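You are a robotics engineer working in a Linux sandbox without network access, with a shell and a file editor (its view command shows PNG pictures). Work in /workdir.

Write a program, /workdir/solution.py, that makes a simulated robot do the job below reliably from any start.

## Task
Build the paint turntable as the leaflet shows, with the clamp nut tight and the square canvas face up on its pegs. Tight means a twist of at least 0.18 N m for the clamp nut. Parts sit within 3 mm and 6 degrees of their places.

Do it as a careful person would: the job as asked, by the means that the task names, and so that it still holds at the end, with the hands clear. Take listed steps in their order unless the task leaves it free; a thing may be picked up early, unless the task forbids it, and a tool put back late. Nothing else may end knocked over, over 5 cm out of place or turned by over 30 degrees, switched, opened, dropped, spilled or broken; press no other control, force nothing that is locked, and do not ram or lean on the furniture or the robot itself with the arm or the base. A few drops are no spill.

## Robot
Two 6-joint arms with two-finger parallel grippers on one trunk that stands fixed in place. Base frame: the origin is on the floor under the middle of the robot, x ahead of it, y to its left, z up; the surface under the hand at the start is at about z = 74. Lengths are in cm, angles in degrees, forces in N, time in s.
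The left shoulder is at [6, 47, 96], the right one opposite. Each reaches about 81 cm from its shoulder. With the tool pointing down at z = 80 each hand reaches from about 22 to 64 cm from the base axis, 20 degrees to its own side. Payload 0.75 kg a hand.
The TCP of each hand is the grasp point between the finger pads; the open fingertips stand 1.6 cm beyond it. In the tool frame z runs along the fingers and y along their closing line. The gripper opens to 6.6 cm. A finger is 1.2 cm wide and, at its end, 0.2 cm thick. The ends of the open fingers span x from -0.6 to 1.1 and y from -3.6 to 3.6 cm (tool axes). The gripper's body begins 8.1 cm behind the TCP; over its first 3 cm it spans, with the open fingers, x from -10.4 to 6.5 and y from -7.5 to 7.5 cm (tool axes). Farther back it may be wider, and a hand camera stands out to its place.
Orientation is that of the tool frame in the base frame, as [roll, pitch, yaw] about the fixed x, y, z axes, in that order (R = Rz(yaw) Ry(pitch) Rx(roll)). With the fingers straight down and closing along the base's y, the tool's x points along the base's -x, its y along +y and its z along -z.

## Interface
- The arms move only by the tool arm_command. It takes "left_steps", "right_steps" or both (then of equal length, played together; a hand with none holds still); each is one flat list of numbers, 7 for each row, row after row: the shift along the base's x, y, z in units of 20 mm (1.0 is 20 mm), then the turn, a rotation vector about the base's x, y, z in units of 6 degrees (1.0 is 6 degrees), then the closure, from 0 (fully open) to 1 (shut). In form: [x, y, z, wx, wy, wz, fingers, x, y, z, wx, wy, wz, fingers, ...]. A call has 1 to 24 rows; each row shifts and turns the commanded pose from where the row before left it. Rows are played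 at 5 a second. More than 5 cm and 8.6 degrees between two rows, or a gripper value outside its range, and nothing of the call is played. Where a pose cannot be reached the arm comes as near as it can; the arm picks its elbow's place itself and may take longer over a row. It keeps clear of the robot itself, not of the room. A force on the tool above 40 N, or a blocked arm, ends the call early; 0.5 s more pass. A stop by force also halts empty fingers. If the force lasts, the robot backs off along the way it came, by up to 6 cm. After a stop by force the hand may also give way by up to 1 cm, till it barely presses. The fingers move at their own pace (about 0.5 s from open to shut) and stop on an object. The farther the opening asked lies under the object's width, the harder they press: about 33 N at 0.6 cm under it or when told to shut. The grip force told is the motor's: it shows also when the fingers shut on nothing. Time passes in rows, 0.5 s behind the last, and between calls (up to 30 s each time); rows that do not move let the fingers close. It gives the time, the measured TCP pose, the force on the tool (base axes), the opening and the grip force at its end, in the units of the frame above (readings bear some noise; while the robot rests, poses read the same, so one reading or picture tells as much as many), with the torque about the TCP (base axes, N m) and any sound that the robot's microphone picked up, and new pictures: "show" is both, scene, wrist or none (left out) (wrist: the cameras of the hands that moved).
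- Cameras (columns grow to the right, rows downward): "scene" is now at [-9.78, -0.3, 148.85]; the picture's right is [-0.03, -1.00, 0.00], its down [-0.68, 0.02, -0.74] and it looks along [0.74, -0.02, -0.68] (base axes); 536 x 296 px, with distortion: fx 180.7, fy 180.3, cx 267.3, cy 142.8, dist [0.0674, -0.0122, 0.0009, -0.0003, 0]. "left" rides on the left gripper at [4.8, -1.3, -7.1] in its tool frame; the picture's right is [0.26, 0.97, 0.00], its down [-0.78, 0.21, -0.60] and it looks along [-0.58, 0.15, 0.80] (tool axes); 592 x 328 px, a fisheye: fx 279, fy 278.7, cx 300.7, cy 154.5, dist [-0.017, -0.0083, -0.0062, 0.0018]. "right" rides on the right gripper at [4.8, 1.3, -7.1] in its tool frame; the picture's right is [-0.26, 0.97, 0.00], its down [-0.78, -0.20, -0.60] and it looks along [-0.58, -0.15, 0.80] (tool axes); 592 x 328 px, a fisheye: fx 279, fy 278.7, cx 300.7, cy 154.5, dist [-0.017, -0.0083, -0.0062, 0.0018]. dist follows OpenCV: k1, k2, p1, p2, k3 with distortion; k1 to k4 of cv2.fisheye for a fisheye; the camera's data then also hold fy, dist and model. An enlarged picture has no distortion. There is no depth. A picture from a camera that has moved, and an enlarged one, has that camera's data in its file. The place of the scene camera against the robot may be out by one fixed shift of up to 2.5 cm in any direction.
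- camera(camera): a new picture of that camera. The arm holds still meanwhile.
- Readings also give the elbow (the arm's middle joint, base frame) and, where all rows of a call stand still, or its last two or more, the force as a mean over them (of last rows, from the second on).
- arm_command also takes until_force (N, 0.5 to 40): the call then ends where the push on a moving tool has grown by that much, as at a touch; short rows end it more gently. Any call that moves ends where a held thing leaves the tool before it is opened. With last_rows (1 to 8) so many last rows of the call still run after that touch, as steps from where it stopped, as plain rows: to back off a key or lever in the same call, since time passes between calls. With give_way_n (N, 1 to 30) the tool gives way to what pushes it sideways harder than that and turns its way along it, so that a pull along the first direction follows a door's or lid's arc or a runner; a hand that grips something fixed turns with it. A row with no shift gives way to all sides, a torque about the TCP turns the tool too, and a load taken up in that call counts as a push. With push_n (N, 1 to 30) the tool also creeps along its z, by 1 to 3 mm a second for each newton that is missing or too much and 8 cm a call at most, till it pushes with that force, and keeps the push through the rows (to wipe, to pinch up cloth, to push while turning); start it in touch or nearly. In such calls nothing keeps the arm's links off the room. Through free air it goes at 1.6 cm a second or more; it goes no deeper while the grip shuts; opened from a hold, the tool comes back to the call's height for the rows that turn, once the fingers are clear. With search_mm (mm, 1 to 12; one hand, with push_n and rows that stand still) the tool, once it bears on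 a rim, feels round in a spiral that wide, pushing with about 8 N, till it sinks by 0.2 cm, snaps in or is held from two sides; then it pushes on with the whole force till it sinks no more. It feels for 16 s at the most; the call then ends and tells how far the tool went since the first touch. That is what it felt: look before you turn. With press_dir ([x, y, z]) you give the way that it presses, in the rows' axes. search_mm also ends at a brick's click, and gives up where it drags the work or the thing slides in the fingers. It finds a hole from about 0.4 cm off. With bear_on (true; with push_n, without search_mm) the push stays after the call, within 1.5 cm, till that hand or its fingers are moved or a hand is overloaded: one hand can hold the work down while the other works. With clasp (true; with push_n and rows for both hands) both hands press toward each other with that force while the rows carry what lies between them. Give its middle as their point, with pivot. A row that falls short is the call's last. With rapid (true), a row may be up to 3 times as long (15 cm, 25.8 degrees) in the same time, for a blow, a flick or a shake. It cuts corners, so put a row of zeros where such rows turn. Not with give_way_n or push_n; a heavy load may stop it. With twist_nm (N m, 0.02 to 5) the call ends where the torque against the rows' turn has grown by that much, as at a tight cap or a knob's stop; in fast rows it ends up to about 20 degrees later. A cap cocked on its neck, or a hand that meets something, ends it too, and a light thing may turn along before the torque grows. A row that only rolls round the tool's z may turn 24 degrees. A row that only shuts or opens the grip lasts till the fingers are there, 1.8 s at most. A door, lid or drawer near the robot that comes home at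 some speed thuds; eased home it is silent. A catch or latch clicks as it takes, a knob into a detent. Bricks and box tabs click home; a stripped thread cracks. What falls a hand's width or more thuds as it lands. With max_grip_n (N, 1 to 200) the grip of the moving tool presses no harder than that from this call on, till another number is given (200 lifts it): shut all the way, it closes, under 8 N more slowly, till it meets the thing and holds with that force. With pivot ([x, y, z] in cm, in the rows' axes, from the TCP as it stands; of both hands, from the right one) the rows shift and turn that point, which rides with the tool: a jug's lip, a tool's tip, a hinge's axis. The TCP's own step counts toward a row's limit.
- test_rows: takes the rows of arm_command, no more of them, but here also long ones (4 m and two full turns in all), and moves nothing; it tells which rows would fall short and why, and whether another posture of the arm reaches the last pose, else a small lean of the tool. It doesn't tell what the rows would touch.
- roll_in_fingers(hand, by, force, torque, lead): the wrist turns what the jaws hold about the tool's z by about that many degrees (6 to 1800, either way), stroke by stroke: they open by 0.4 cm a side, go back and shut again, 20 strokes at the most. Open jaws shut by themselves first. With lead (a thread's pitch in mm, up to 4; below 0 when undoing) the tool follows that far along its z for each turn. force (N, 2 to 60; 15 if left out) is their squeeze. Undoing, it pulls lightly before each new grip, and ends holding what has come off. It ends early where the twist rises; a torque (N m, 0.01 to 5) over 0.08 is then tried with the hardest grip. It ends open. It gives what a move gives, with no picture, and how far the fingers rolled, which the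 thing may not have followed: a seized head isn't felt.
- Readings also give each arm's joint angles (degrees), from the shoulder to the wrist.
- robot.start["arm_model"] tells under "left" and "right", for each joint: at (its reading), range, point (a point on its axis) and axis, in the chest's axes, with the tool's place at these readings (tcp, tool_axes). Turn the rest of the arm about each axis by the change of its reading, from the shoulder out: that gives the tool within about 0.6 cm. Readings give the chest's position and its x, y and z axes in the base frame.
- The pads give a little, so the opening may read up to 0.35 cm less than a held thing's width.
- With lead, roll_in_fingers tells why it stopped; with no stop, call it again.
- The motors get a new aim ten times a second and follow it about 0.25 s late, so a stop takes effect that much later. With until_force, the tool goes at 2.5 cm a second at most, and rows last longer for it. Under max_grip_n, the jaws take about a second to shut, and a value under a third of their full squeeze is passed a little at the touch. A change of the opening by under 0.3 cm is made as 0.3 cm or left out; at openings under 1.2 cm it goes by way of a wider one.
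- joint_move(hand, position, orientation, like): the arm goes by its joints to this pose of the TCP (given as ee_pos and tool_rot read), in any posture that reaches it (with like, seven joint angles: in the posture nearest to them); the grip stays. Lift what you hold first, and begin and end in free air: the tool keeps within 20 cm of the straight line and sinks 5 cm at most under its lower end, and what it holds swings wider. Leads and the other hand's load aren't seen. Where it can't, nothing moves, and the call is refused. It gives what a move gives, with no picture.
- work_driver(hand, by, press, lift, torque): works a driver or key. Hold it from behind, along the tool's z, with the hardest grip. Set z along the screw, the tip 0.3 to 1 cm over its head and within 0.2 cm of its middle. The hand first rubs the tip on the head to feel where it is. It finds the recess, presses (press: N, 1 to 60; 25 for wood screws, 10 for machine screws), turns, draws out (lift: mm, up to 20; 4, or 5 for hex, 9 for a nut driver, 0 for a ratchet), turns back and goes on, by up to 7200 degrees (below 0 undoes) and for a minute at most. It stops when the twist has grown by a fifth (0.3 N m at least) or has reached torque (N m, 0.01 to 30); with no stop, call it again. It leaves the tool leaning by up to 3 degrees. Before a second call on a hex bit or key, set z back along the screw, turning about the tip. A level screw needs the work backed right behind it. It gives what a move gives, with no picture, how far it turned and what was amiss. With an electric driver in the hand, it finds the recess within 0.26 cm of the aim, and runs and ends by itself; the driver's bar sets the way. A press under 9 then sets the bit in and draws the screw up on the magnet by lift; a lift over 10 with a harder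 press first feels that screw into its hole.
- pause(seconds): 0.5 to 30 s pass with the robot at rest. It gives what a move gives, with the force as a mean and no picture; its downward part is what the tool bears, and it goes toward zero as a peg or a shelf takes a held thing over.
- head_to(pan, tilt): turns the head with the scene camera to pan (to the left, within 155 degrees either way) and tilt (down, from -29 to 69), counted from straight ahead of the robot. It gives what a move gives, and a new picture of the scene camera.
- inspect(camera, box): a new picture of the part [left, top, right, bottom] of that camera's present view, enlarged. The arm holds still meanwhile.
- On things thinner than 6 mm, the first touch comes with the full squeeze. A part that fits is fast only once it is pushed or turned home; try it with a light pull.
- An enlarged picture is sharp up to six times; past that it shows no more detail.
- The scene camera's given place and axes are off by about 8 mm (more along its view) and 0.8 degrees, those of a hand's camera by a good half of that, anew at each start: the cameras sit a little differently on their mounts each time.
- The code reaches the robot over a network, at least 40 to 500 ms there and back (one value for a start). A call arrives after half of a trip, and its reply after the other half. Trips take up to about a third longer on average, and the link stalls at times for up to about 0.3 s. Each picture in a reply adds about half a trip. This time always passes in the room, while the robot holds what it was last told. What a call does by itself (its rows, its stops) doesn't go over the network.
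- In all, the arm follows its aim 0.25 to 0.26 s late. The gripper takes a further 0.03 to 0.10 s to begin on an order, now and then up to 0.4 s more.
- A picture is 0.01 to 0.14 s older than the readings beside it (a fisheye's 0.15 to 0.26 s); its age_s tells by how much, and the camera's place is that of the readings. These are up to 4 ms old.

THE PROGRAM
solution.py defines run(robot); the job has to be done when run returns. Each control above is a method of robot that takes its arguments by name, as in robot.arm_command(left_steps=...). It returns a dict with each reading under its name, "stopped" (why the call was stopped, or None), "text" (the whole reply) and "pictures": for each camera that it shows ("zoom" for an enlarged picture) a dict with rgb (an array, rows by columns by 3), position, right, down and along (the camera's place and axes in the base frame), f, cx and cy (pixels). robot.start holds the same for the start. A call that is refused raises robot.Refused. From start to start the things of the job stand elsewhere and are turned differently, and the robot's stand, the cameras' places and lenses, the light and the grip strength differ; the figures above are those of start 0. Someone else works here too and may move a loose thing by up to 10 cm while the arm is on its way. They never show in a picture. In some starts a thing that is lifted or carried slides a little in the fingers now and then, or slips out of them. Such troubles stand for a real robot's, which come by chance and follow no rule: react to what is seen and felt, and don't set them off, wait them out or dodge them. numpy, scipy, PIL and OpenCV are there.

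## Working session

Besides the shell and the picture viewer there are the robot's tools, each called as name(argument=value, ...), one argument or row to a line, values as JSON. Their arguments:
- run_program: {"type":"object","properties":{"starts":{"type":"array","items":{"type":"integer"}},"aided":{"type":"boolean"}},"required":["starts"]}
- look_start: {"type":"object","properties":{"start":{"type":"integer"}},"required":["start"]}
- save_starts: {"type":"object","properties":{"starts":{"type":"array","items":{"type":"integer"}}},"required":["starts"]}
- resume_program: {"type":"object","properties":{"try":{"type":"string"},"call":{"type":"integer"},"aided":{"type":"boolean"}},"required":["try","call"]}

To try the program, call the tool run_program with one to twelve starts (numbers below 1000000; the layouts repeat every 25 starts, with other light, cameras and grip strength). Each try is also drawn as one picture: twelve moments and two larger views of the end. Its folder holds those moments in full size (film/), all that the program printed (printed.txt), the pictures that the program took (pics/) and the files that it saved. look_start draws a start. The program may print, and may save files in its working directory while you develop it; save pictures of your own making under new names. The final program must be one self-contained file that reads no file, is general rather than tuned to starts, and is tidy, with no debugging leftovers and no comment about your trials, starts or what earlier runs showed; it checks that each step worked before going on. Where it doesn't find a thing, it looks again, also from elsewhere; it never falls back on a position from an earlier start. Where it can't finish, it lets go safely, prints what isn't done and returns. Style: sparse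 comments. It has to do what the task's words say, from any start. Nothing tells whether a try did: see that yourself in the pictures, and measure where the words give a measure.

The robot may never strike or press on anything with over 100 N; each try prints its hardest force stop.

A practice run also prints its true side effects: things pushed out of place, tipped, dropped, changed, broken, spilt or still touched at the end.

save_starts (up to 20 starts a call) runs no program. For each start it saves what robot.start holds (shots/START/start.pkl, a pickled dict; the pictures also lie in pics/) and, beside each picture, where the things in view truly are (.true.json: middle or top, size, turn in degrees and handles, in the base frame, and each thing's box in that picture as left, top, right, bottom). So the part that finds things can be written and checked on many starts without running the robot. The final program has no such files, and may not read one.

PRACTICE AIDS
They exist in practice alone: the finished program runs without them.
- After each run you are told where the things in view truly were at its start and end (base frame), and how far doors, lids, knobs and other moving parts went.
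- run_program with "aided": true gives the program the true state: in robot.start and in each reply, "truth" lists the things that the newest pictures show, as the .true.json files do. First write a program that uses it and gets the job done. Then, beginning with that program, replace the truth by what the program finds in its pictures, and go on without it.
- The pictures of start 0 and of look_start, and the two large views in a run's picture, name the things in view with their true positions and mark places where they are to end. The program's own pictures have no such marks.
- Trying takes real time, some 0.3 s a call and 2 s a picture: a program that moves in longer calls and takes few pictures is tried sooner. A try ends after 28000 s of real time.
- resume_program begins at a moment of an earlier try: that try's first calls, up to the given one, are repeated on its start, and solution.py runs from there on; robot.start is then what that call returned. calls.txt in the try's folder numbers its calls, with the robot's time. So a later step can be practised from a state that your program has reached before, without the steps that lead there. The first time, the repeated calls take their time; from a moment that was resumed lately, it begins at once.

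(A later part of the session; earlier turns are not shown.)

```bash
cd /workdir && cat src/i_build.py src/j_nut.py
```

```text
# ---------------------------------------------------------------- building

Leg = collections.namedtuple("Leg", "thing hand G tool seat by T")


def first(option):
    return option[0]


class Builder(Handler):

    def stages(self, thing):
        """Free places where a part may be set down for another grip."""
        kind, found = thing.kind, []
        spots = [apply(self.base, [x, y, 0]) for x, y in ((-10.5, 5.5), (-11, -1), (-5.5, 10.5), (-7.5, 7.5), (-8, 2), (2, 11))]
        spots += [apply(self.ground.board, [x, y, 0]) for x, y in ((-6, 20), (-5, 29), (-4, 38), (4, 24), (4, 34))]
        tilts = [] if kind is PEG else [np.eye(3)]
        if thing.T[2, 2] < 0.7 or kind is PEG:
            tilts += [turn(EZ * a * DEG) @ kind.rests[-1 if kind is PEG else 1] for a in range(0, 360, 60)]
        if kind.long:
            tilts = [turn(EZ * a * DEG) for a in (0, 45, 90, 135)]
        bodies = [body for body in self.bodies(thing) if body[0] not in (TABLE_MODEL, BOARD_MODEL, PLATE_MODEL)]
        for R in tilts:
            fitting = []
            for spot in spots:
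                T = self.ground.dropped(kind, pose(spot - R @ kind.middle, R))
                cloud = apply(T, kind.cloud)
                if np.ptp(self.ground.height(cloud * 1.0)) == 0 and clearance(np.c_[cloud, np.full(len(cloud), 1.2)][None], bodies)[0] > 0:
                    fitting.append(T)
            found += fitting if len(tilts) == 1 else fitting[:2] + fitting[2:][-2:]
        return found

    def route(self, kind, goals):
        """The first leg of the cheapest way to bring a part of this kind to any goal (a seat, and a turn of the turntable)."""
        known = {}

        def costs(node, hand, thing):
            if (id(node), hand) not in known:
                seat, by, T = node
                known[id(node), hand] = self.ways(hand, kind, T, 0.6 if seat else 1.2, None, thing, by)
            return known[id(node), hand]

        def legs(a, b, thing):
            for hand in self.hands:
                if np.isfinite(costs(a, hand, thing)[0]).any():
                    put, tools = costs(b, hand, thing)
                    total = costs(a, hand, thing)[0] + (1.5 * put + self.bother(hand, *b) if b[0] else put + 1.5)
                    yield total.min(), Leg(thing, hand, kind.grasps[total.argmin()], tools[total.argmin()], *b)

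        ends = [(seat, by, self.place_of(seat, by)) for seat, by in goals]
        starts = [(thing, (None, 0.0, thing.T)) for thing in self.things if thing.kind is kind]
        best = min([option for thing, start in starts for end in ends for option in legs(start, end, thing)] + [(np.inf, None)], key=first)
        if best[0] < 4.5 or not starts or kind not in LOOSE:
            return best[1]
        thing, start = min(starts, key=lambda item: min(costs(item[1], hand, item[0])[0].min() for hand in self.hands))
        waiting = [(None, 0.0, T) for T in self.stages(thing)]
        reached, (cost, leg, node) = {}, (0.0, None, start)
        while cost + 1.5 < best[0]:
            for other in waiting:
                for more, step in legs(node, other, thing):
                    if cost + more < reached.get(id(other), (np.inf,))[0]:
                        reached[id(other)] = cost + more, leg or step, other
            if not reached:
                break
            cost, leg, node = reached.pop(id(min(reached.values(), key=first)[2]))
            waiting = [other for other in waiting if other is not node]
            best = min([best] + [(cost + more, leg) for end in ends for more, _ in legs(node, end, thing)], key=first)
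        print('route', best[0], len(known))
        return best[1]

    def bother(self, hand, seat, by, T):
        """The further cost of a goal: for turning the turntable, for a hole that the nut hides, and for a wall's slant."""
        outward, home = (point - self.base[:3, 3] for point in (T[:3, 3], hand.shoulder))
        behind = seat.kind is PEG and abs(wrap(heading(outward) - heading(home))) > 125 * DEG
        return (0.7 + 0.2 * abs(by)) * (by != 0) + 2 * behind + 3 * angle_between(seat.T[:3, 2], EZ) * (seat.kind is WALL)

    def goals(self, seats):
        """For each eighth of a turn the seat that gets there soonest, and the turn that it takes."""
        kind, found = seats[0].kind, {}
        period = 8 if kind is PEG else 4 if kind.long else 2
        for k in (0, 1, -1, 2, -2, 3, -3, 4):
            for seat in seats:
                found.setdefault((round(heading(seat.T[:3, 0]) / (45 * DEG)) + k) % period, (seat, k * 45 * DEG))
        return list(found.values())

    def fetch(self, seats):
        """Takes a part so that it can be put in one of the seats, turning the turntable or changing the grip on the way."""
        kind, turns = seats[0].kind, 2 * (seats[0].kind in (BLUE, WASHER, NUT, PEG))
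        for _ in range(10):
            if kind in LOOSE and not any(thing.kind is kind for thing in self.things):
                self.hunt(kind)
            if not any(thing.kind is kind for thing in self.things):
                self.ghosts = []
                raise Trouble(f"the {kind.name} is not to be found")
            leg = self.route(kind, self.goals(seats) if turns else [(seat, 0.0) for seat in seats])
            if leg is None:
                raise Trouble(f"the {kind.name} is out of reach")
            print('leg', kind.name, leg.hand.name, 'lean %.0f' % np.degrees(angle_between(leg.tool[:3,2],-EZ)), leg.G[:3,3], bool(leg.seat), np.degrees(leg.by), leg.T[:3,3])
            if leg.by:
                self.turn_to(heading(self.rotor[:3, 0]) + leg.by, 8 * DEG)
                turns -= 1
                continue
            self.park(self.other(leg.hand))
            if self.pick(leg.hand, leg.thing, leg.G):
                if leg.seat:
                    return leg
                self.put_down(leg.hand, leg.T, leg.tool)
        raise Trouble(f"the {kind.name} cannot be taken")

    def place_of(self, seat, by=0.0):
        return self.base @ self.rotor @ spin(by) @ seat.T if seat.turning else self.base @ seat.T

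    def measure(self, hand, seat):
        """Measures the held part and its seat in the same pictures."""
        kind, T, wide = hand.held.kind, hand.T @ hand.held.T, hand.look()
        if kind is CANVAS:
            self.check_load(hand, [wide])
            near, T = self.witness(), hand.T @ hand.held.T
            starts = [T] + search(near, kind.solid, [T], lattice(0.15, 0.9, 0.9, 0), 2, 2)
            fit = max((Fit([near], kind.solid, S, [0.4, 0.4, 0.12, 0.008, 0.008, 0.02], (5, 3), T) for S in starts), key=lambda f: f.score)
            print('head sees %.2f' % fit.score, offset(fit.T, T))
            if fit.score > 0.4:
                self.ground.base = T @ inv(fit.T) @ self.anchor
        elif kind is WALL:
            near = self.witness()
            self.check_base(hand, [wide])
            near.T = self.base @ inv(self.anchor) @ near.T
            self.check_load(hand, [near, wide], self.rotor_bodies() + self.fixed_bodies())
        else:
            mouth = apply(self.place_of(seat), EZ * seat.catch)
            part = lattice(1.8, 1.8, 1.8, 0) + kind.middle if kind.long else kind.solid.bounds.corners * 1.2
            near = hand.look(np.vstack([apply(T, part), mouth + lattice(1.5, 1.5, 1.5, 0)]))
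            self.check_load(hand, [wide, near] if kind.long else [near], self.rotor_bodies())
            self.check_base(hand, [wide] if seat.turning else [wide, near])
            if seat.turning:
                self.check_rotor(hand, [near] if len(self.on_rotor) == 1 else [wide, near], 10 * DEG)
        self.last_view, self.last_wide = near, wide

    def aim(self, hand, seat):
        """The tool pose that seats the held part, and how high the part stands over its seat."""
        self.measure(hand, seat)
        self.note('', hand, seat)
        tool = self.aimed(hand, self.place_of(seat))
        return tool, -hand.error(tool, hand.held.T[:3, 3], 1)[2]

    def insert(self, hand, seat, tool):
        """Sets the held part into its seat. It is lifted and aimed anew when it lands on the rim, but never once it is in."""
        self.travel(hand, shifted(self.aimed(hand, self.place_of(seat), tool), EZ * (seat.entry + (1.8 if seat.kind in LOOSE else 2.8))))
        if seat.kind is PEG:
            hand.fingers(0, LIGHT_GRIP)
        tool, _ = self.aim(hand, seat)
        if seat.entry > seat.catch:
            hand.settle(shifted(tool, EZ * (seat.entry + 0.5)), 0.14, hand.held.T[:3, 3])
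            self.lower(hand, shifted(tool, EZ * (seat.catch + 0.45)), seat.entry - seat.catch - 0.45)
        for attempt in range(12):
            if attempt or seat.entry == seat.catch:
                hand.settle(shifted(tool, EZ * (seat.catch + 0.45)), 0.12, hand.held.T[:3, 3], (1, 1, 0.3) + seat.kind.lever)
            tool, _ = self.aim(hand, seat)
            aside = flat(2.4 * attempt) * 0.035 * np.sqrt(attempt) * (attempt > 1)
            self.lower(hand, shifted(tool, aside + seat.rest * EZ), seat.catch - seat.rest)
            tool, height = self.aim(hand, seat)
            if height < seat.safe:
                if height > seat.rest + 0.3:
                    self.lower(hand, shifted(tool, seat.rest * EZ), height)
                return
        raise Trouble(f"the {seat.kind.name} does not go in")

    def note(self, *what):
        pass

    def shoves(self, hand, by):
        """Ways for shut fingers to push an arm round by an angle: cost, and tool poses from behind the arm to its end."""
        way, shape = np.sign(by), hand.shape(0.0)
        bare = shape * [1, 1, 1, 0]
        still = self.standing() + self.lying()
        arms = [heading(self.base[:3, :3] @ self.rotor[:3, :3] @ thing.T[:3, 0]) + side
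                for thing in self.on_rotor if thing.kind.long for side in (0, np.pi)]
        for arm, lean, swivel in itertools.product(arms, (0, 12, 24, 36), (0, -25, 25)):
            R = tool_axes(heading(self.base[:3, 3] - hand.shoulder) + swivel * DEG, lean * DEG)

            def tool(angle):
                return pose(apply(self.base, 5.0 * EZ) + 7.7 * flat(angle) - R @ FINGERTIP, R)

            ends = [hand.joints(tool(arm + by - way * a * DEG)) for a in range(42, 5, -2)]
            if max(hand.strain(ends[0]), hand.strain(ends[-1])) > 1:
                continue
            touching = self.room(hand, ends, bare, self.rotor_bodies(by))[0] < 0
            lag = (43 - 2 * touching.argmax()) * DEG
            turned = np.linspace(-way * 12 * DEG, by, int(abs(by) / (10 * DEG)) + 3)
            tools = [tool(arm + a - way * lag) for a in turned]
            joints = [hand.joints(T) for T in tools]
            strain = max(hand.strain(q) for q in joints + [hand.joints(shifted(tools[k], 6 * EZ)) for k in (0, -1)])
            if touching[0] or not touching.any() or strain > 1:
                continue
            ahead = [self.room(hand, [q], shape, self.rotor_bodies(a + way * 12 * DEG))[0] for q, a in zip(joints, turned)]
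            spare = min(self.room(hand, joints, shape, still)[0].min(), np.min(ahead))
            if spare > 0.2:
                yield 3 * strain + lean / 40 + 2 * ramp(spare, 1.0, 0.2) + 2 * lag, tools

    def sight_rotor(self, hand, scope):
        """Measures the turntable, and tells its two arms apart by their colours."""
        view = hand.look()
        self.check_base(hand, [view])
        score = self.check_rotor(hand, [view], min(scope, 46 * DEG) if len(self.on_rotor) > 2 else scope)
        if len(self.on_rotor) > 2:
            along = np.array([(x, 0, FLANGE + ARM_HEIGHT) for x in np.arange(-8.4, 8.5, 0.4) if abs(x) > 2])
            blueness = []
            for angle in (0, np.pi / 2):
                uv = view.pixels(apply(self.base @ self.rotor @ spin(angle), along))
                colour = np.log(view.sample(view.rgb, uv[None])[0][view.usable(uv)] + 6.0)
                blueness.append(np.median(colour[:, 2] - colour[:, 0]) if len(colour) > 4 else 0)
            if blueness[0] > blueness[1] + 0.3:
                self.rotor = self.rotor @ spin(np.pi / 2)
                for thing in self.on_rotor:
                    thing.T = spin(-np.pi / 2 * (thing.kind is PEG)) @ thing.T
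        return score

    def turn_to(self, angle, within, period=2 * np.pi):
        """Pushes the turntable round till its yellow arm points the given way."""
        for _ in range(9):
            by = wrap(angle - heading(self.rotor[:3, 0]), period)
            if abs(by) < within:
                return
            by = np.clip(by, -100 * DEG, 100 * DEG)
            options = [(*shove, hand) for hand in self.hands for shove in self.shoves(hand, by)]
            if not options:
                raise Trouble("no hand can push the turntable round")
            cost, tools, hand = min(options, key=lambda option: option[0])
            print('shove', np.degrees(by), hand.name, cost, len(options))
            self.park(self.other(hand))
            hand.closure = 1.0
            self.travel(hand, shifted(tools[0], 6 * EZ))
            hand.go(*tools, step=1.2, free=False)
            hand.go(nudged(tools[-1], 0.7 * offset(tools[-2], tools[-1])), shifted(tools[-2], 7 * EZ), step=1.5, free=False)
            self.rotor = self.rotor @ spin(by)
            hand.fingers(OPENING)
            self.sight_rotor(hand, 44 * DEG)
        raise Trouble("the turntable does not stay where it is turned")
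QUARTER = np.pi / 2
PITCH, TIGHT = 0.125, 0.29
SWEPT_MODEL = Solid([Round(HUB_SEAT + FLANGE, HUB_SEAT + FLANGE + ARM_HEIGHT, ARM_HALF + 0.2)])


class Fitter(Builder):

    def sight_part(self, hand, seat, highest):
        """How high a part stands over its seat, by how much it is tilted, and how well it is seen."""
        kind, place = seat.kind, self.place_of(seat)
        part = lattice(2.5, 2.5, 2.5, 0) + kind.middle if kind.long else kind.solid.bounds.corners * 1.2
        wide, near = hand.look(), hand.look(np.vstack([apply(shifted(place, EZ * z), part) for z in (-0.5, highest)]))
        self.check_base(hand, [wide])
        if self.on_rotor:
            self.check_rotor(hand, [wide, near], 20 * DEG)
        place, views = self.place_of(seat), [wide, near] if kind.long else [near]
        screen = Group(self.rotor_bodies() + [(HAND_MODEL, self.other(hand).T)])
        shifts = np.array([EZ * z for z in np.arange(-0.1, highest, 0.05)])
        starts = [place] + search(near, kind.solid, [place], shifts, int(near.f[0] / 150) + 1, 3, screen)
        sigma = play(place, place, [0.03, 0.03, 1.0, 0.05, 0.05, 0.03])
        fit = max((Fit(views, kind.solid, T, sigma, (int(near.f[0] / 100) + 4, 4), place, screen) for T in starts), key=lambda f: f.score)
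        self.last_view, self.last_T = near, fit.T
        return fit.T[2, 3] - place[2, 3], angle_between(fit.T[:3, 2], place[:3, 2]), fit.score

    def crank_pose(self, R, angle, z=5.3):
        return pose(apply(self.base, z * EZ) + 7.4 * flat(angle) - R @ FINGERTIP, R)

    def crankings(self, holder, hand, nut):
        """Ways for one hand to hold the nut while the other pushes the arms round: cost, grip, pusher's axes, end of its arc."""
        still, grips, pushes = self.standing() + self.lying(), [], []
        for G, S in itertools.product(NUT.grasps[-4:], NUT.turns):
            joints = [holder.joints(shifted(nut @ S @ G, way)) for way in (0 * EZ, 4 * EZ)]
            strain = max(holder.strain(q) for q in joints)
            if strain < 1 and self.room(holder, joints, holder.shape(4.4), still + [(SWEPT_MODEL, self.base)])[0].min() > 0.05:
                grips.append((2 * strain, nut @ S @ G))
        home, shape = heading(hand.shoulder - self.base[:3, 3]), hand.shape(0.0)
        for lean, swivel, roll, end in itertools.product((20, 30, 40, 48, 55), (-25, -10, 10, 25), (0, -90, 90, -130, 130), (0, 25, 50, 75, 100)):
            R, end = tool_axes(home + np.pi + swivel * DEG, lean * DEG) @ about_z(roll * DEG), home + end * DEG
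            joints = [hand.joints(self.crank_pose(R, end - a * DEG, z)) for a in range(0, 121, 30) for z in (5.3, 8.0)]
            strain = max(hand.strain(q) for q in joints)
            if strain < 1:
                pushes.append((2 * strain, R, end, joints))
        for cost, R, end, joints in sorted(pushes, key=first)[:90]:
            points = hand.sweep(joints, shape)
            if clearance(points, still).min() > 0.5:
                for more, grip in sorted(grips, key=first)[:24]:
                    spare = clearance(points, holder.bodies(grip, 4.4)).min()
                    if spare > 0.5:
                        yield cost + more + 3 * ramp(spare, 3.5, 0.5), grip, R, end

    def crank(self, hand, R, end, gently):
        """One stroke of a quarter turn. A gentle one ends when the nut is tight. Returns the twist on the holding hand."""
        holder, bare, arm = self.other(hand), hand.shape(0.0) * [1, 1, 1, 0], heading((self.base @ self.rotor)[:3, 0])
        q = hand.joints(self.crank_pose(R, end))
        lag = next((a for a in np.arange(40, 4, -2) * DEG if self.room(hand, [q], bare, self.rotor_bodies(end + a - arm))[0][0] < 0), 0.2)
        by = (end + lag - arm - 20 * DEG) % QUARTER + 20 * DEG
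        angle, twist = end + lag - by - 38 * DEG, 0.0
        way = [self.crank_pose(R, angle, 8.2)] * 2
        if np.linalg.norm(hand.T[:3, 3] - way[0][:3, 3]) > 16:
            self.travel(hand, way[0])
        way.append(self.crank_pose(R, angle))
        while angle < end and twist < TIGHT:
            angle = min(angle + (16 if not gently else 9 if twist > 0.1 else 24) * DEG, end)
            way.append(self.crank_pose(R, angle))
            if gently:
                hand.go(*way, step=2.0, free=False)
                way, twist = [], hand.reply[holder.name + "_wrist_torque"][2]
                if twist > 0.2:
                    twist = np.mean([self.robot.pause(seconds=0.5)[holder.name + "_wrist_torque"][2] for _ in range(3)])
        if gently:
            short = wrap(end - heading(apply(hand.T, FINGERTIP) - self.base[:3, 3]))
            angle, by = end - short - 6 * DEG, by - short
        back = [self.crank_pose(R, angle - a * DEG, z) for a, z in ((0, 5.3), (8, 5.3), (12, 8.2), (50, 8.4))]
        hand.go(*way, *back, step=2.6, free=False)
        self.rotor = self.rotor @ spin(by)
        return twist

    def tighten(self):
        """Holds the nut still and cranks the arms round under it."""
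        for holder in self.right, self.left:
            hand = self.other(holder)
            options = list(self.crankings(holder, hand, self.place_of(NUT_SEAT)))
            if options:
                break
        else:
            raise Trouble("the hands cannot share the room at the nut")
        _, grip, R, end = min(options, key=first)
        reach = pose(grip[:3, 3] - self.place_of(NUT_SEAT)[:3, 3], grip[:3, :3])
        self.park(hand)
        holder.closure, hand.closure = 1 - 4.5 / OPENING, 1.0
        self.travel(holder, shifted(grip, EZ + 5 * retreat(grip)))
        self.sight_rotor(holder, QUARTER)
        heights, twist = [], 0.0
        while twist < TIGHT:
            heights.append(self.sight_part(holder, NUT_SEAT, 1.2)[0])
            if len(heights) > 4 and heights[-5] - heights[-1] < 0.1:
                break
            grip = shifted(reach, self.place_of(NUT_SEAT)[:3, 3] + EZ * (heights[-1] - 0.08))
            holder.settle(grip, 0.1, free=False)
            holder.fingers(0)
            fast = int(np.clip((heights[-1] - 0.17) / (PITCH / 4), 0, 7))
            for _ in range(fast or 3):
                twist = self.crank(hand, R, end, not fast)
                print('crank', heights[-1], fast, twist, self.robot.n)
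                if twist > TIGHT:
                    break
            holder.fingers(4.5)
        holder.go(shifted(holder.T, 4.5 * retreat(grip)), step=1.5)
        self.park(hand)
        self.sight_rotor(holder, QUARTER)
        height = self.sight_part(holder, NUT_SEAT, 1.2)[0]
        if twist < TIGHT or height > 0.2:
            raise Trouble("the clamp nut does not get tight")
```

```bash
cd /workdir && cat src/k_panels.py src/l_job.py head.py dev.py ed.py
```

```text
CANVAS_LEVEL = FLANGE + ARM_HEIGHT - PIN + SHOULDER


def canvas_seat(side, tilt):
    """The canvas on its pegs, hinged up about the two that lie across from the given side."""
    hinge = spin((side + 0.5) * QUARTER) @ pose([-5.65, 0, CANVAS_LEVEL])
    return Seat(CANVAS, hinge @ pose(R=about_y(-tilt)) @ pose([5.65, 0, 0]), 1.1, 1.1, 0.5, 0.2)


def wall_seat(side, tilt=0.0):
    """A wall in its slots, or standing in their mouths with its top leaning inward."""
    if not tilt:
        return Seat(WALL, spin(side * QUARTER) @ pose([0, SLOT, PLATE]), 2.8, 2.8, 2.2, 0.2, False)
    return Seat(WALL, spin(side * QUARTER) @ pose([0, SLOT, POST - 0.22], turn(EX * tilt)), 0.3, 0.3, 0.16, -0.05, False)


class Finisher(Fitter):

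    def sight_built(self, view, seat, highest):
        """How a part lies against its seat in a picture from the head, and how well it is seen."""
        kind, place = seat.kind, self.place_of(seat)
        screen = Group([body for body in self.fixed_bodies() + self.rotor_bodies()
                        if body[0] is not kind.solid or np.linalg.norm(body[1][:3, 3] - place[:3, 3]) > 1])
        starts = [place] + search(view, kind.solid, [place], lattice(0.15, 0, 0, highest / 2) + EZ * highest / 2, 2, 2, screen)
        sigma = play(place, place, [0.15, 0.15, 0.6, 0.04, 0.04, 0.05])
        fit = max((Fit([view], kind.solid, T, sigma, (5, 3), place, screen) for T in starts), key=lambda f: f.score)
        self.last_view, self.last_T = view, fit.T
        return offset(fit.T, place), fit.score

    def lay_canvas(self):
        self.rotor = pose(EZ * HUB_SEAT) @ spin(heading(self.rotor[:3, 0]))
        leg = self.fetch([canvas_seat(side, 9 * DEG) for side in range(4)])
        hand = leg.hand
        self.insert(hand, leg.seat, leg.tool)
        for gap in (2.4, 3.2, 4.0):
            hand.fingers(gap)
        self.let_go(hand, 4.4)
        self.on_rotor.append(Thing(CANVAS, canvas_seat(0, 0).T))
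        self.park(hand)
        self.sight_built(self.witness(), canvas_seat(0, 0), 1.2)

    def right_wall(self, hand, side):
        """Opens the fingers to a fork and pushes a leaning wall upright, so that it slides down its slots."""
        foot, gap = self.base @ wall_seat(side, 1e-6).T, 1.8
        wall = hand.T @ hand.held.T
        tilt, inward = angle_between(wall[:3, 2], foot[:3, 2]), -np.sign(hand.T[:3, 1] @ foot[:3, 1])
        tip = FINGERTIP + EY * inward * gap / 2
        axis, start = foot[:3, 0], apply(hand.T, FINGERTIP + EY * inward * 0.15)
        for extra in (0, 0.25, 0.5, 0.75, 1.0):
            way = []
            for angle in np.linspace(0, tilt, 9):
                R = turn(axis * angle * extra) @ hand.T[:3, :3]
                way.append(pose(foot[:3, 3] + turn(-axis * angle) @ (start - foot[:3, 3]) - R @ tip, R))
            if hand.strain(hand.joints(way[-1])) < 0.8:
                break
        print('righting', np.degrees(tilt), extra, hand.strain(hand.joints(way[-1])))
        hand.held = None
        hand.fingers(gap)
        hand.go(*way, step=1.0, free=False)
        return way

    def stand_wall(self, side):
        leg = self.fetch([wall_seat(side, tilt * DEG) for tilt in (0, 10, 15, 20, 25, 30)])
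        hand = leg.hand
        self.insert(hand, leg.seat, leg.tool)
        if leg.seat.T[2, 2] < 0.999:
            self.right_wall(hand, side)
            hand.go(shifted(hand.T, retreat(hand.T) * 4.5), step=1.5, free=False)
        else:
            self.let_go(hand)
        self.on_base.append(Thing(WALL, wall_seat(side).T))
        self.sight_built(self.witness(), wall_seat(side), 3.0)


# ---------------------------------------------------------------- the job

class Job(Finisher):

    def set_up(self):
        self.find_station()
        self.calibrate()
        self.align_head()
        self.survey()

    def install(self, seats):
        """Puts a loose part into one of the seats and checks that it stays there."""
        leg = self.fetch(seats)
        self.insert(leg.hand, leg.seat, leg.tool)
        self.let_go(leg.hand)
        height, tilt, score = self.sight_part(leg.hand, leg.seat, leg.seat.entry + 0.3)
        if score < 0.25 or height > leg.seat.safe + 0.1:
            raise Trouble(f"the {leg.seat.kind.name} did not stay in its place")
        return leg.hand, leg.seat

    def perch_bearing(self):
        self.install([BEARING_SEAT])

    def press_bearing(self):
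        """Presses the bearing down its spindle with both fingertips, as upright as the reach allows."""
        options = []
        for hand, lean in itertools.product(self.hands, range(0, 41, 2)):
            R = tool_axes(heading(self.base[:3, 3] - hand.shoulder), lean * DEG)
            tip = np.array([0.2 + 0.5 * min(lean / 6, 1), 0, FINGERTIP[2]])
            strain = max(hand.strain(hand.joints(pose(apply(self.base, z * EZ) - R @ tip, R))) for z in (2.5, 8.5))
            if strain < 0.95:
                options.append((lean / 10 + strain, hand, R, tip))
        _, hand, R, tip = min(options, key=first)
        self.park(self.other(hand))
        hand.closure = 0.0
        self.travel(hand, pose(apply(self.base, 9 * EZ) - R @ tip, R))
        for _ in range(4):
            height, tilt, score = self.sight_part(hand, BEARING_SEAT, 3.0)
            if score < 0.25:
                raise Trouble("the bearing is not on its spindle")
            if height < 0.12:
                self.on_base.append(Thing(BEARING, BEARING_SEAT.T))
                return
            top = apply(self.base, EZ * HUB_SEAT) + 0.08 * flat(heading(self.base[:3, 3] - hand.shoulder)) * (R[2, 2] > -0.99)
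            hand.fingers(2.0)
            hand.settle(pose(top + EZ * (height + 0.5) - R @ tip, R), 0.08, tip)
            self.press(hand, R, tip, top, 30)
            hand.go(pose(apply(self.base, 9 * EZ) - R @ tip, R), step=1.5, free=False)
            hand.fingers(OPENING)
        raise Trouble("the bearing does not go down")

    def fit_hub(self):
        hand, _ = self.install([HUB_PLACE])
        self.on_rotor.append(Thing(HUB, pose()))
        self.check_rotor(hand, [hand.look(apply(self.base @ self.rotor, HUB_MODEL.bounds.corners))], 45 * DEG)

    def fit_yellow(self):
        _, seat = self.install(YELLOW_SEATS)
        self.rotor = self.rotor @ spin(heading(seat.T[:3, 0]))
        self.on_rotor.append(Thing(YELLOW, YELLOW_SEATS[0].T))

    def fit(self, seat):
        self.install([seat])
        self.on_rotor.append(Thing(seat.kind, seat.T))

    def tighten_nut(self):
        self.tighten()
        self.on_rotor.append(Thing(NUT, NUT_SEAT.T))

    def empty_holes(self):
        return [seat for seat in PEG_SEATS
                if not any(thing.kind is PEG and np.linalg.norm(thing.T[:3, 3] - seat.T[:3, 3]) < 1 for thing in self.on_rotor)]

    def fit_pegs(self):
        while self.empty_holes():
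            _, seat = self.install(self.empty_holes())
            self.on_rotor.append(Thing(PEG, seat.T))
        self.turn_to(45 * DEG, 3 * DEG, np.pi)
        self.park()
        view = self.witness()
        for seat in PEG_SEATS:
            self.sight_built(view, seat, 0.9)

    def free_hands(self):
        """Sets down what the hands hold and draws them back."""
        for hand in self.hands:
            hand.rest()
            if hand.held and not hand.gripping(hand.held.kind.width):
                hand.held = None
            if hand.held:
                kind = hand.held.kind
                hand.go(shifted(hand.T, 4 * EZ), step=1.2, free=False)
                places = self.stages(Thing(kind, hand.T @ hand.held.T)) if kind in LOOSE else []
                options = [(*self.ways(hand, kind, T, 0.6, [inv(hand.held.T)]), T) for T in places]
                cost, tools, T = min(options + [([np.inf], None, None)], key=lambda option: option[0][0])
                if np.isinf(cost[0]):
                    raise Trouble(f"there is no place to set the {kind.name} down")
                self.put_down(hand, T, tools[0])
            elif hand.T[2, 3] < BOARD + 18:
                hand.fingers(min(hand.gap + 1, OPENING))
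                hand.go(shifted(hand.T, retreat(hand.T) * 4.5), step=1.5, free=False)
        self.park()

    def persist(self, step):
        for tries_left in range(5, -1, -1):
            try:
                return step()
            except (Trouble, self.robot.Refused) as trouble:
                print("Setback:", trouble)
                if not tries_left:
                    raise
                self.free_hands()
                self.witness()
                self.survey()

    def steps(self):
        return [("the bearing is not on the spindle", self.perch_bearing),
                ("the bearing is not pressed home", self.press_bearing),
                ("the hub is not fitted", self.fit_hub),
                ("the yellow arm is not fitted", self.fit_yellow),
                ("the blue arm is not fitted", lambda: self.fit(BLUE_SEAT)),
                ("the washer is not fitted", lambda: self.fit(WASHER_SEAT)),
                ("the clamp nut is not on the stud", lambda: self.install([NUT_SEAT])),
                ("the clamp nut is not tight", self.tighten_nut),
                ("the pegs are not all in", self.fit_pegs),
                ("the canvas is not on its pegs", self.lay_canvas),
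                ("the far wall is not in", lambda: self.stand_wall(3)),
                ("the left wall is not in", lambda: self.stand_wall(0)),
                ("the right wall is not in", lambda: self.stand_wall(2)),
                ("the near wall is not in", lambda: self.stand_wall(1))]
import sys,time; sys.path.insert(0,'/workdir')
from dev import *
TRUE={'thrust bearing':'bearing','hub':'hub','yellow arm':'arm','blue arm':'arm','washer':'washer','clamp nut':'nut','peg':'peg','canvas':'square canvas','wall':'wall'}
def note(b,tag,h,seat):
    T=h.T@h.held.T; G=seat.kind.nearest(b.place_of(seat),T)
    tr=[t for t in truth_of(b,TRUE[seat.kind.name]) if np.linalg.norm(t[0]-T[:3,3])<12]
    print(' *',b.robot.n,tag,seat.kind.name,show(offset(T,G)),'%.2f'%h.held.score,'gap',h.gap,tr)
    keep(b.last_view,f'{b.robot.n}_{tag}',(seat.kind.solid,T),(Group(b.turning_parts()),b.base@b.rotor) if seat.turning else (Group(b.fixed_parts()),b.base))
    if seat.kind is WALL: keep(b.last_wide,f'{b.robot.n}_{tag}w',(seat.kind.solid,T),(Group(b.fixed_parts()),b.base),scale=1.5)
Builder.note=note
def spy(inch=True):
    watch(Handler,'check_load',lambda s,a,r:'%.2f'%r+str(show(offset(a[0].held.T,pose()))))
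    watch(Handler,'check_base',lambda s,a,r:'%.2f'%r+str(show(offset(s.base,s.ground.board))))
    watch(Handler,'check_rotor',lambda s,a,r:'%.2f'%r+str(show(offset(s.rotor,pose()))))
    watch(Handler,'spot',lambda s,a,r:a[1].kind.name+' '+str(r)+' %.2f'%a[1].score+str(a[1].T[:3,3]))
    watch(Builder,'route',lambda s,a,r:'')
    if inch: watch(Arm,'inch',lambda s,a,r:str(show(s.error(a[0],a[1] if len(a)>1 else (0,0,0),-1)))+str(s.T[2,3].round(2)))

def _sp(s,a,r):
    keep(s.last_view,f'{s.robot.n}_sight',(a[1].kind.solid,s.last_T))
    return f'{s.robot.n} {a[1].kind.name} h %.2f tilt %.1f score %.2f'%(r[0],r[1]/DEG,r[2])+str([t for t in truth_of(s,TRUE[a[1].kind.name]) if np.linalg.norm(t[0]-s.last_T[:3,3])<4])
def _sb(s,a,r):
    keep(s.last_view,f'{s.robot.n}_built{int(s.last_T[0,3])}{int(s.last_T[1,3])}',(a[1].kind.solid,s.last_T))
    return f'{s.robot.n} {a[1].kind.name} {show(r[0])} score %.2f'%r[1]+str([t for t in truth_of(s,TRUE[a[1].kind.name]) if np.linalg.norm(t[0]-apply(s.last_T,a[1].kind.middle))<4])
def full(robot,first=0,last=99,b=None):
    import traceback,resource
    watch(Fitter,'sight_part',_sp); watch(Finisher,'sight_built',_sb)
    watch(Handler,'spot',lambda s,a,r:f'{s.robot.n} '+a[1].kind.name+' '+str(r)+' %.2f'%a[1].score+str(a[1].T[:3,3]))
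    watch(Handler,'press',lambda s,a,r:'%.2f'%r)
    watch(Handler,'survey',lambda s,a,r:' '.join('%s%s%.2f'%(t.kind.name[:4],t.middle.round(1),t.score) for t in s.things if t.kind in LOOSE))
    t0=time.time(); done=[]
    try:
        if b is None: b=Job(Spy(robot)); b.set_up(); save(b,'cal')
        for k,(name,step) in enumerate(b.steps()):
            if first<=k<=last:
                b.persist(step); save(b,f's{k}'); done.append(k)
        b.park()
    except Exception: traceback.print_exc(file=sys.stdout)
    print('\nDONE',done,'calls',b.robot.n,'clock',b.robot.clock,'real %.0f cpu %.0f mem %d'%(time.time()-t0,time.process_time(),resource.getrusage(0).ru_maxrss/1000))
import glob, pickle, sys, json, os
_ns=globals()
for _f in sorted(glob.glob('/workdir/src/*.py')): exec(compile(open(_f).read(),_f,'exec'),_ns)
from tools.mont import mont
np.set_printoptions(precision=2,suppress=True,linewidth=200)
def draw(view,body,T,scale=1,screen=None,im=None,col=(0,255,0),gamma=0.7):
    if im is None:
        im=(255*(view.rgb[...,::-1]/255.)**gamma).astype(np.uint8); im=cv2.resize(np.ascontiguousarray(im),None,fx=scale,fy=scale,interpolation=cv2.INTER_CUBIC)
    if body is None: return im
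    t=Trace(view,body,T,3,screen)
    if len(t.uv):
        m=t.misses(T,1.0)[1]
        for u,k in zip(t.uv,m):
            cv2.circle(im,tuple(int(v) for v in ((u+0.5)*scale-0.5)*16),12,col if k>0.3 else (0,0,255),-1,cv2.LINE_AA,4)
    return im
def loadpic(path):
    p=json.load(open(path[:-4]+'.json')); p['rgb']=np.ascontiguousarray(cv2.imread(path)[...,::-1]); return p
def readpose(r,h): return pose(r[h+'_ee_pos'],Rotation.from_euler('xyz',r[h+'_tool_rot'],degrees=True).as_matrix())
from scipy.spatial import cKDTree
def tune(make,x0,obs,sig,rounds=4,reaches=(6,3),sx=0.3,prior=None):
    """joint fit of model parameters x and the poses; obs=[[views],T,*extra]; make(x,*extra)->body"""
    x=np.array(x0,float); x0=x.copy(); sig=np.asarray(sig,float)
    for it in range(rounds):
        A=np.diag(np.ones(len(x))/np.asarray(sx)**2); g=-A@(x-x0); sc=[]; memo={}
        def mk(k,ex):
            if (k,tuple(ex)) not in memo:
                xx=x.copy()
                if k>=0: xx[k]+=1e-4
                memo[k,tuple(ex)]=make(xx,*ex)
            return memo[k,tuple(ex)]
        def raw(b,eye): return np.vstack([p.edges(eye,b.step) for p in b.pieces]+b.marks)
        for o in obs:
            ex=o[2:] 
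            for v in o[0]:
                if hasattr(v,'ex'): v.body=mk(-1,v.ex)
            F=Fit(o[0],mk(-1,getattr(o[0][0],'ex',ex)),o[1],sig,reaches[-1:] if it else reaches,prior=prior); o[1]=F.T; sc.append(F.score)
            Js=[];Ms=[];Ws=[]
            for v in o[0]:
                ex=getattr(v,'ex',ex)
                t=Trace(v,mk(-1,ex),F.T,reaches[0])
                if not len(t.uv): continue
                miss,match=t.misses(F.T,max(0.9,reaches[0]*0.5*0.6**it)); J=t.slopes(F.T); eye=apply(inv(F.T),v.T[:3,3])
                e0=raw(mk(-1,ex),eye); K=[]; i0=cKDTree(e0[:,:3]).query(t.local)[1]
                for k in range(len(x)):
                    e1=raw(mk(k,ex),eye)
                    dd,i1=cKDTree(e1*[1,1,1,.01,.01,.01]).query(e0[i0]*[1,1,1,.01,.01,.01])
                    d=((v.pixels(apply(F.T,e1[i1,:3]))-t.uv)*t.normal).sum(1)*1e4
                    K.append(np.where(dd<2e-3,d,0))
                Js.append(np.c_[J,np.array(K).T]); Ms.append(miss); Ws.append(match)
            if not Js: continue
            J=np.vstack(Js); m=np.hstack(Ms); w=np.hstack(Ws)
            H=J.T@(J*w[:,None]); b=J.T@(w*m); H[:6,:6]+=np.diag(1/sig**2); b[:6]-=0 if prior is None else offset(F.T,prior)/sig**2
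            S=H[6:,:6]@np.linalg.inv(H[:6,:6]); A+=H[6:,6:]-S@H[:6,6:]; g+=b[6:]-S@b[:6]
        x=x+np.linalg.solve(A,g)
    print('x',np.round(x,3).tolist(),'\nsd',np.round(np.sqrt(np.diag(np.linalg.inv(A))),3).tolist(),'\nscore',np.mean(sc))
    return x

import time
class Spy:
    """counts calls; keeps the latest truth"""
    def __init__(self,robot,n=0): self._r=robot; self.n=n; self.start=robot.start; self.Refused=robot.Refused; self.clock=robot.start.get('clock',0); self.truth=robot.start.get('truth',[]); self.log=[]
    def __getattr__(self,k):
        f=getattr(self._r,k)
        def g(**kw):
            r=f(**kw); self.n+=1; self.clock=r.get('clock',self.clock); self.truth=r.get('truth',self.truth)
            if 'left_ee_pos' in r or 'right_ee_pos' in r: self.log.append((k,kw,{a:b for a,b in r.items() if a not in('pictures','truth')}))
            if r.get('stopped'): print('   STOP',self.n,r['stopped'])
            if 'sound' in r and r['sound']: print('   SOUND',self.n,r['sound'])
            return r
        return g
def _named(): return {k:v for k,v in _ns.items() if k.isupper() and isinstance(v,(Kind,Solid,Group,Seat))}
class _P(pickle.Pickler):
    def persistent_id(s,o):
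        if isinstance(o,Spy): return 'ROBOT'
        if isinstance(o,(Kind,Solid,Group,Seat)): return next((k for k,v in _named().items() if v is o),None)
class _U(pickle.Unpickler):
    def persistent_load(s,k): return s.spy if k=='ROBOT' else _ns[k]
def save(b,tag):
    b.last_view=b.last_wide=None
    _P(open(f'state_{tag}.pkl','wb')).dump((b.robot.n,b))
    print('## checkpoint',tag,'call',b.robot.n,'clock',b.robot.clock)
def restore(robot,path,cls=None):
    u=_U(open(path,'rb')); u.spy=Spy(robot); u.spy.n,b=u.load()
    if b.robot is None:
        b.robot=u.spy
        for h in b.hands: h.robot=u.spy
        b.things=[Thing(WALL, b.base @ T) for T in RACKED_WALLS] + [Thing(CANVAS, b.base @ RACKED_CANVAS)]
    if not hasattr(b,'anchor'): b.anchor=b.ground.board
    for v in [b.wide]+[h.lens for h in b.hands]: v.screen=None
    if cls:
        fresh=cls(u.spy) if 'left' in robot.start.get('pictures',{}) and 0 else None
        b.__class__=cls
    return b
def show(x): return np.round(np.asarray(x)*[1,1,1,57.3,57.3,57.3],2)
def watch(cls,name,fmt):
    f=getattr(cls,name)
    def g(self,*a,**k):
        t=time.time(); r=f(self,*a,**k); print('  ',name,fmt(self,a,r),'%.1fs'%(time.time()-t)); return r
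    setattr(cls,name,g)

def truth_of(b,name):
    return [(t['centre'],t['yaw'],t['tilt']) for t in b.robot.truth if name in t['name']]
def keep(view,tag,*bodies,scale=1):
    im=draw(view,None,None,scale)
    for s,T in bodies: draw(getattr(view,'whole',view),s,T,scale,im=im)
    cv2.imwrite(f'dbg_{tag}.jpg',im)
def keep(view,tag,*bodies,scale=1):
    w=copy.copy(getattr(view,'whole',view)); w.maps={}; w.whole=None; w.screen=getattr(w,'screen',None)
    im=draw(view,None,None,scale)
    for s,T in bodies: draw(w,s,T,scale,im=im)
    cv2.imwrite(f'dbg_{tag}.jpg',im); w.tone=None; w.body=None; w.screen=None
    pickle.dump((w.__dict__,[T for s,T in bodies]),open(f'view_{tag}.pkl','wb'))
def loadview(path):
    d,Ts=pickle.load(open(path,'rb')); v=View.__new__(View); v.__dict__.update(d)
    v.tone=cv2.GaussianBlur(np.float32(255)*(v.rgb.astype(np.float32)/255)**np.float32(0.7),(0,0),0.8); v.whole=v; v.screen=None
    return v,Ts
class _Fake:
    start={}; Refused=Exception
def offline(path,cls=None): return restore(_Fake(),path,cls)
def sub(f,a,b):
    f='/workdir/src/'+f if '/' not in f else f
    s=open(f).read(); assert s.count(a)==1,(f,s.count(a),a); open(f,'w').write(s.replace(a,b))
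def cut(f,a,b,new):
    """replace from marker a up to (not incl.) marker b (None: to the end)"""
    f='/workdir/src/'+f
    s=open(f).read(); i=s.index(a); j=len(s) if b is None else s.index(b,i+1); open(f,'w').write(s[:i]+new+s[j:])
```

```bash
cd /workdir; ls runs | tail -12; df -h /workdir | tail -1
```

```text
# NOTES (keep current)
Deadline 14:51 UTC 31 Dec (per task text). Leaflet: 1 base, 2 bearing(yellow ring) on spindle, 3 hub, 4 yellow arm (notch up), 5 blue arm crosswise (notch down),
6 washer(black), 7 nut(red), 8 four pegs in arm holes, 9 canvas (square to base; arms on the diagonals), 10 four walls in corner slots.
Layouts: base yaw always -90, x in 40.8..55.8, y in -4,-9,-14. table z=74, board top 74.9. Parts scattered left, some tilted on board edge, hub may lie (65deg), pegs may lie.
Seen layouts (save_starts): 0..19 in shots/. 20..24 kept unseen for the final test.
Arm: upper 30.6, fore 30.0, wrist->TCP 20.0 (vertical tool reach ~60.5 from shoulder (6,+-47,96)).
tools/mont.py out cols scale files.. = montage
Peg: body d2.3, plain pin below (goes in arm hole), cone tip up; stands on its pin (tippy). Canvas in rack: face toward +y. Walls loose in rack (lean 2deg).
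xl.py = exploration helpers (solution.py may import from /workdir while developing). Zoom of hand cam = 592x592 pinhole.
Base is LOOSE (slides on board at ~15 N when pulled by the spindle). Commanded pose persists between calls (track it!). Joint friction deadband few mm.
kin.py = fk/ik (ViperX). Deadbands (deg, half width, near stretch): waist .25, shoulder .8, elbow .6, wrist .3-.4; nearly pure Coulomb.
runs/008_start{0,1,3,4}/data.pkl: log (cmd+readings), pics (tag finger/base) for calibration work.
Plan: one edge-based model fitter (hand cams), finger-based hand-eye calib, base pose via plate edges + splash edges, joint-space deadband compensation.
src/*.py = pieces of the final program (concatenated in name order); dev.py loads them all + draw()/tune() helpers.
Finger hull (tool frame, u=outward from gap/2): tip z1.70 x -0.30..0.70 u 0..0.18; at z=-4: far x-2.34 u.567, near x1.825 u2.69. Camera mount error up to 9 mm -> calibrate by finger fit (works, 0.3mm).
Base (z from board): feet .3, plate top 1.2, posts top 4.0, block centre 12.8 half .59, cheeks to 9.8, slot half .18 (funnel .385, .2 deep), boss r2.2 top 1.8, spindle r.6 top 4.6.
Joints creep toward the command (tau~25 s) and the READINGS FOLLOW it (no hidden backlash; true-read const to 0.2mm). Picture is 0.22 s old: wait 0.5 s extra after a move. Fisheye centre -0.5 px.
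067_start0
067_start1
067_start12
067_start2
067_start4
067_start6
068_start0
068_start1
068_start2
069_start0
069_start1
069_start2
/dev/vda        252G  5.1G   77G   7% /
```

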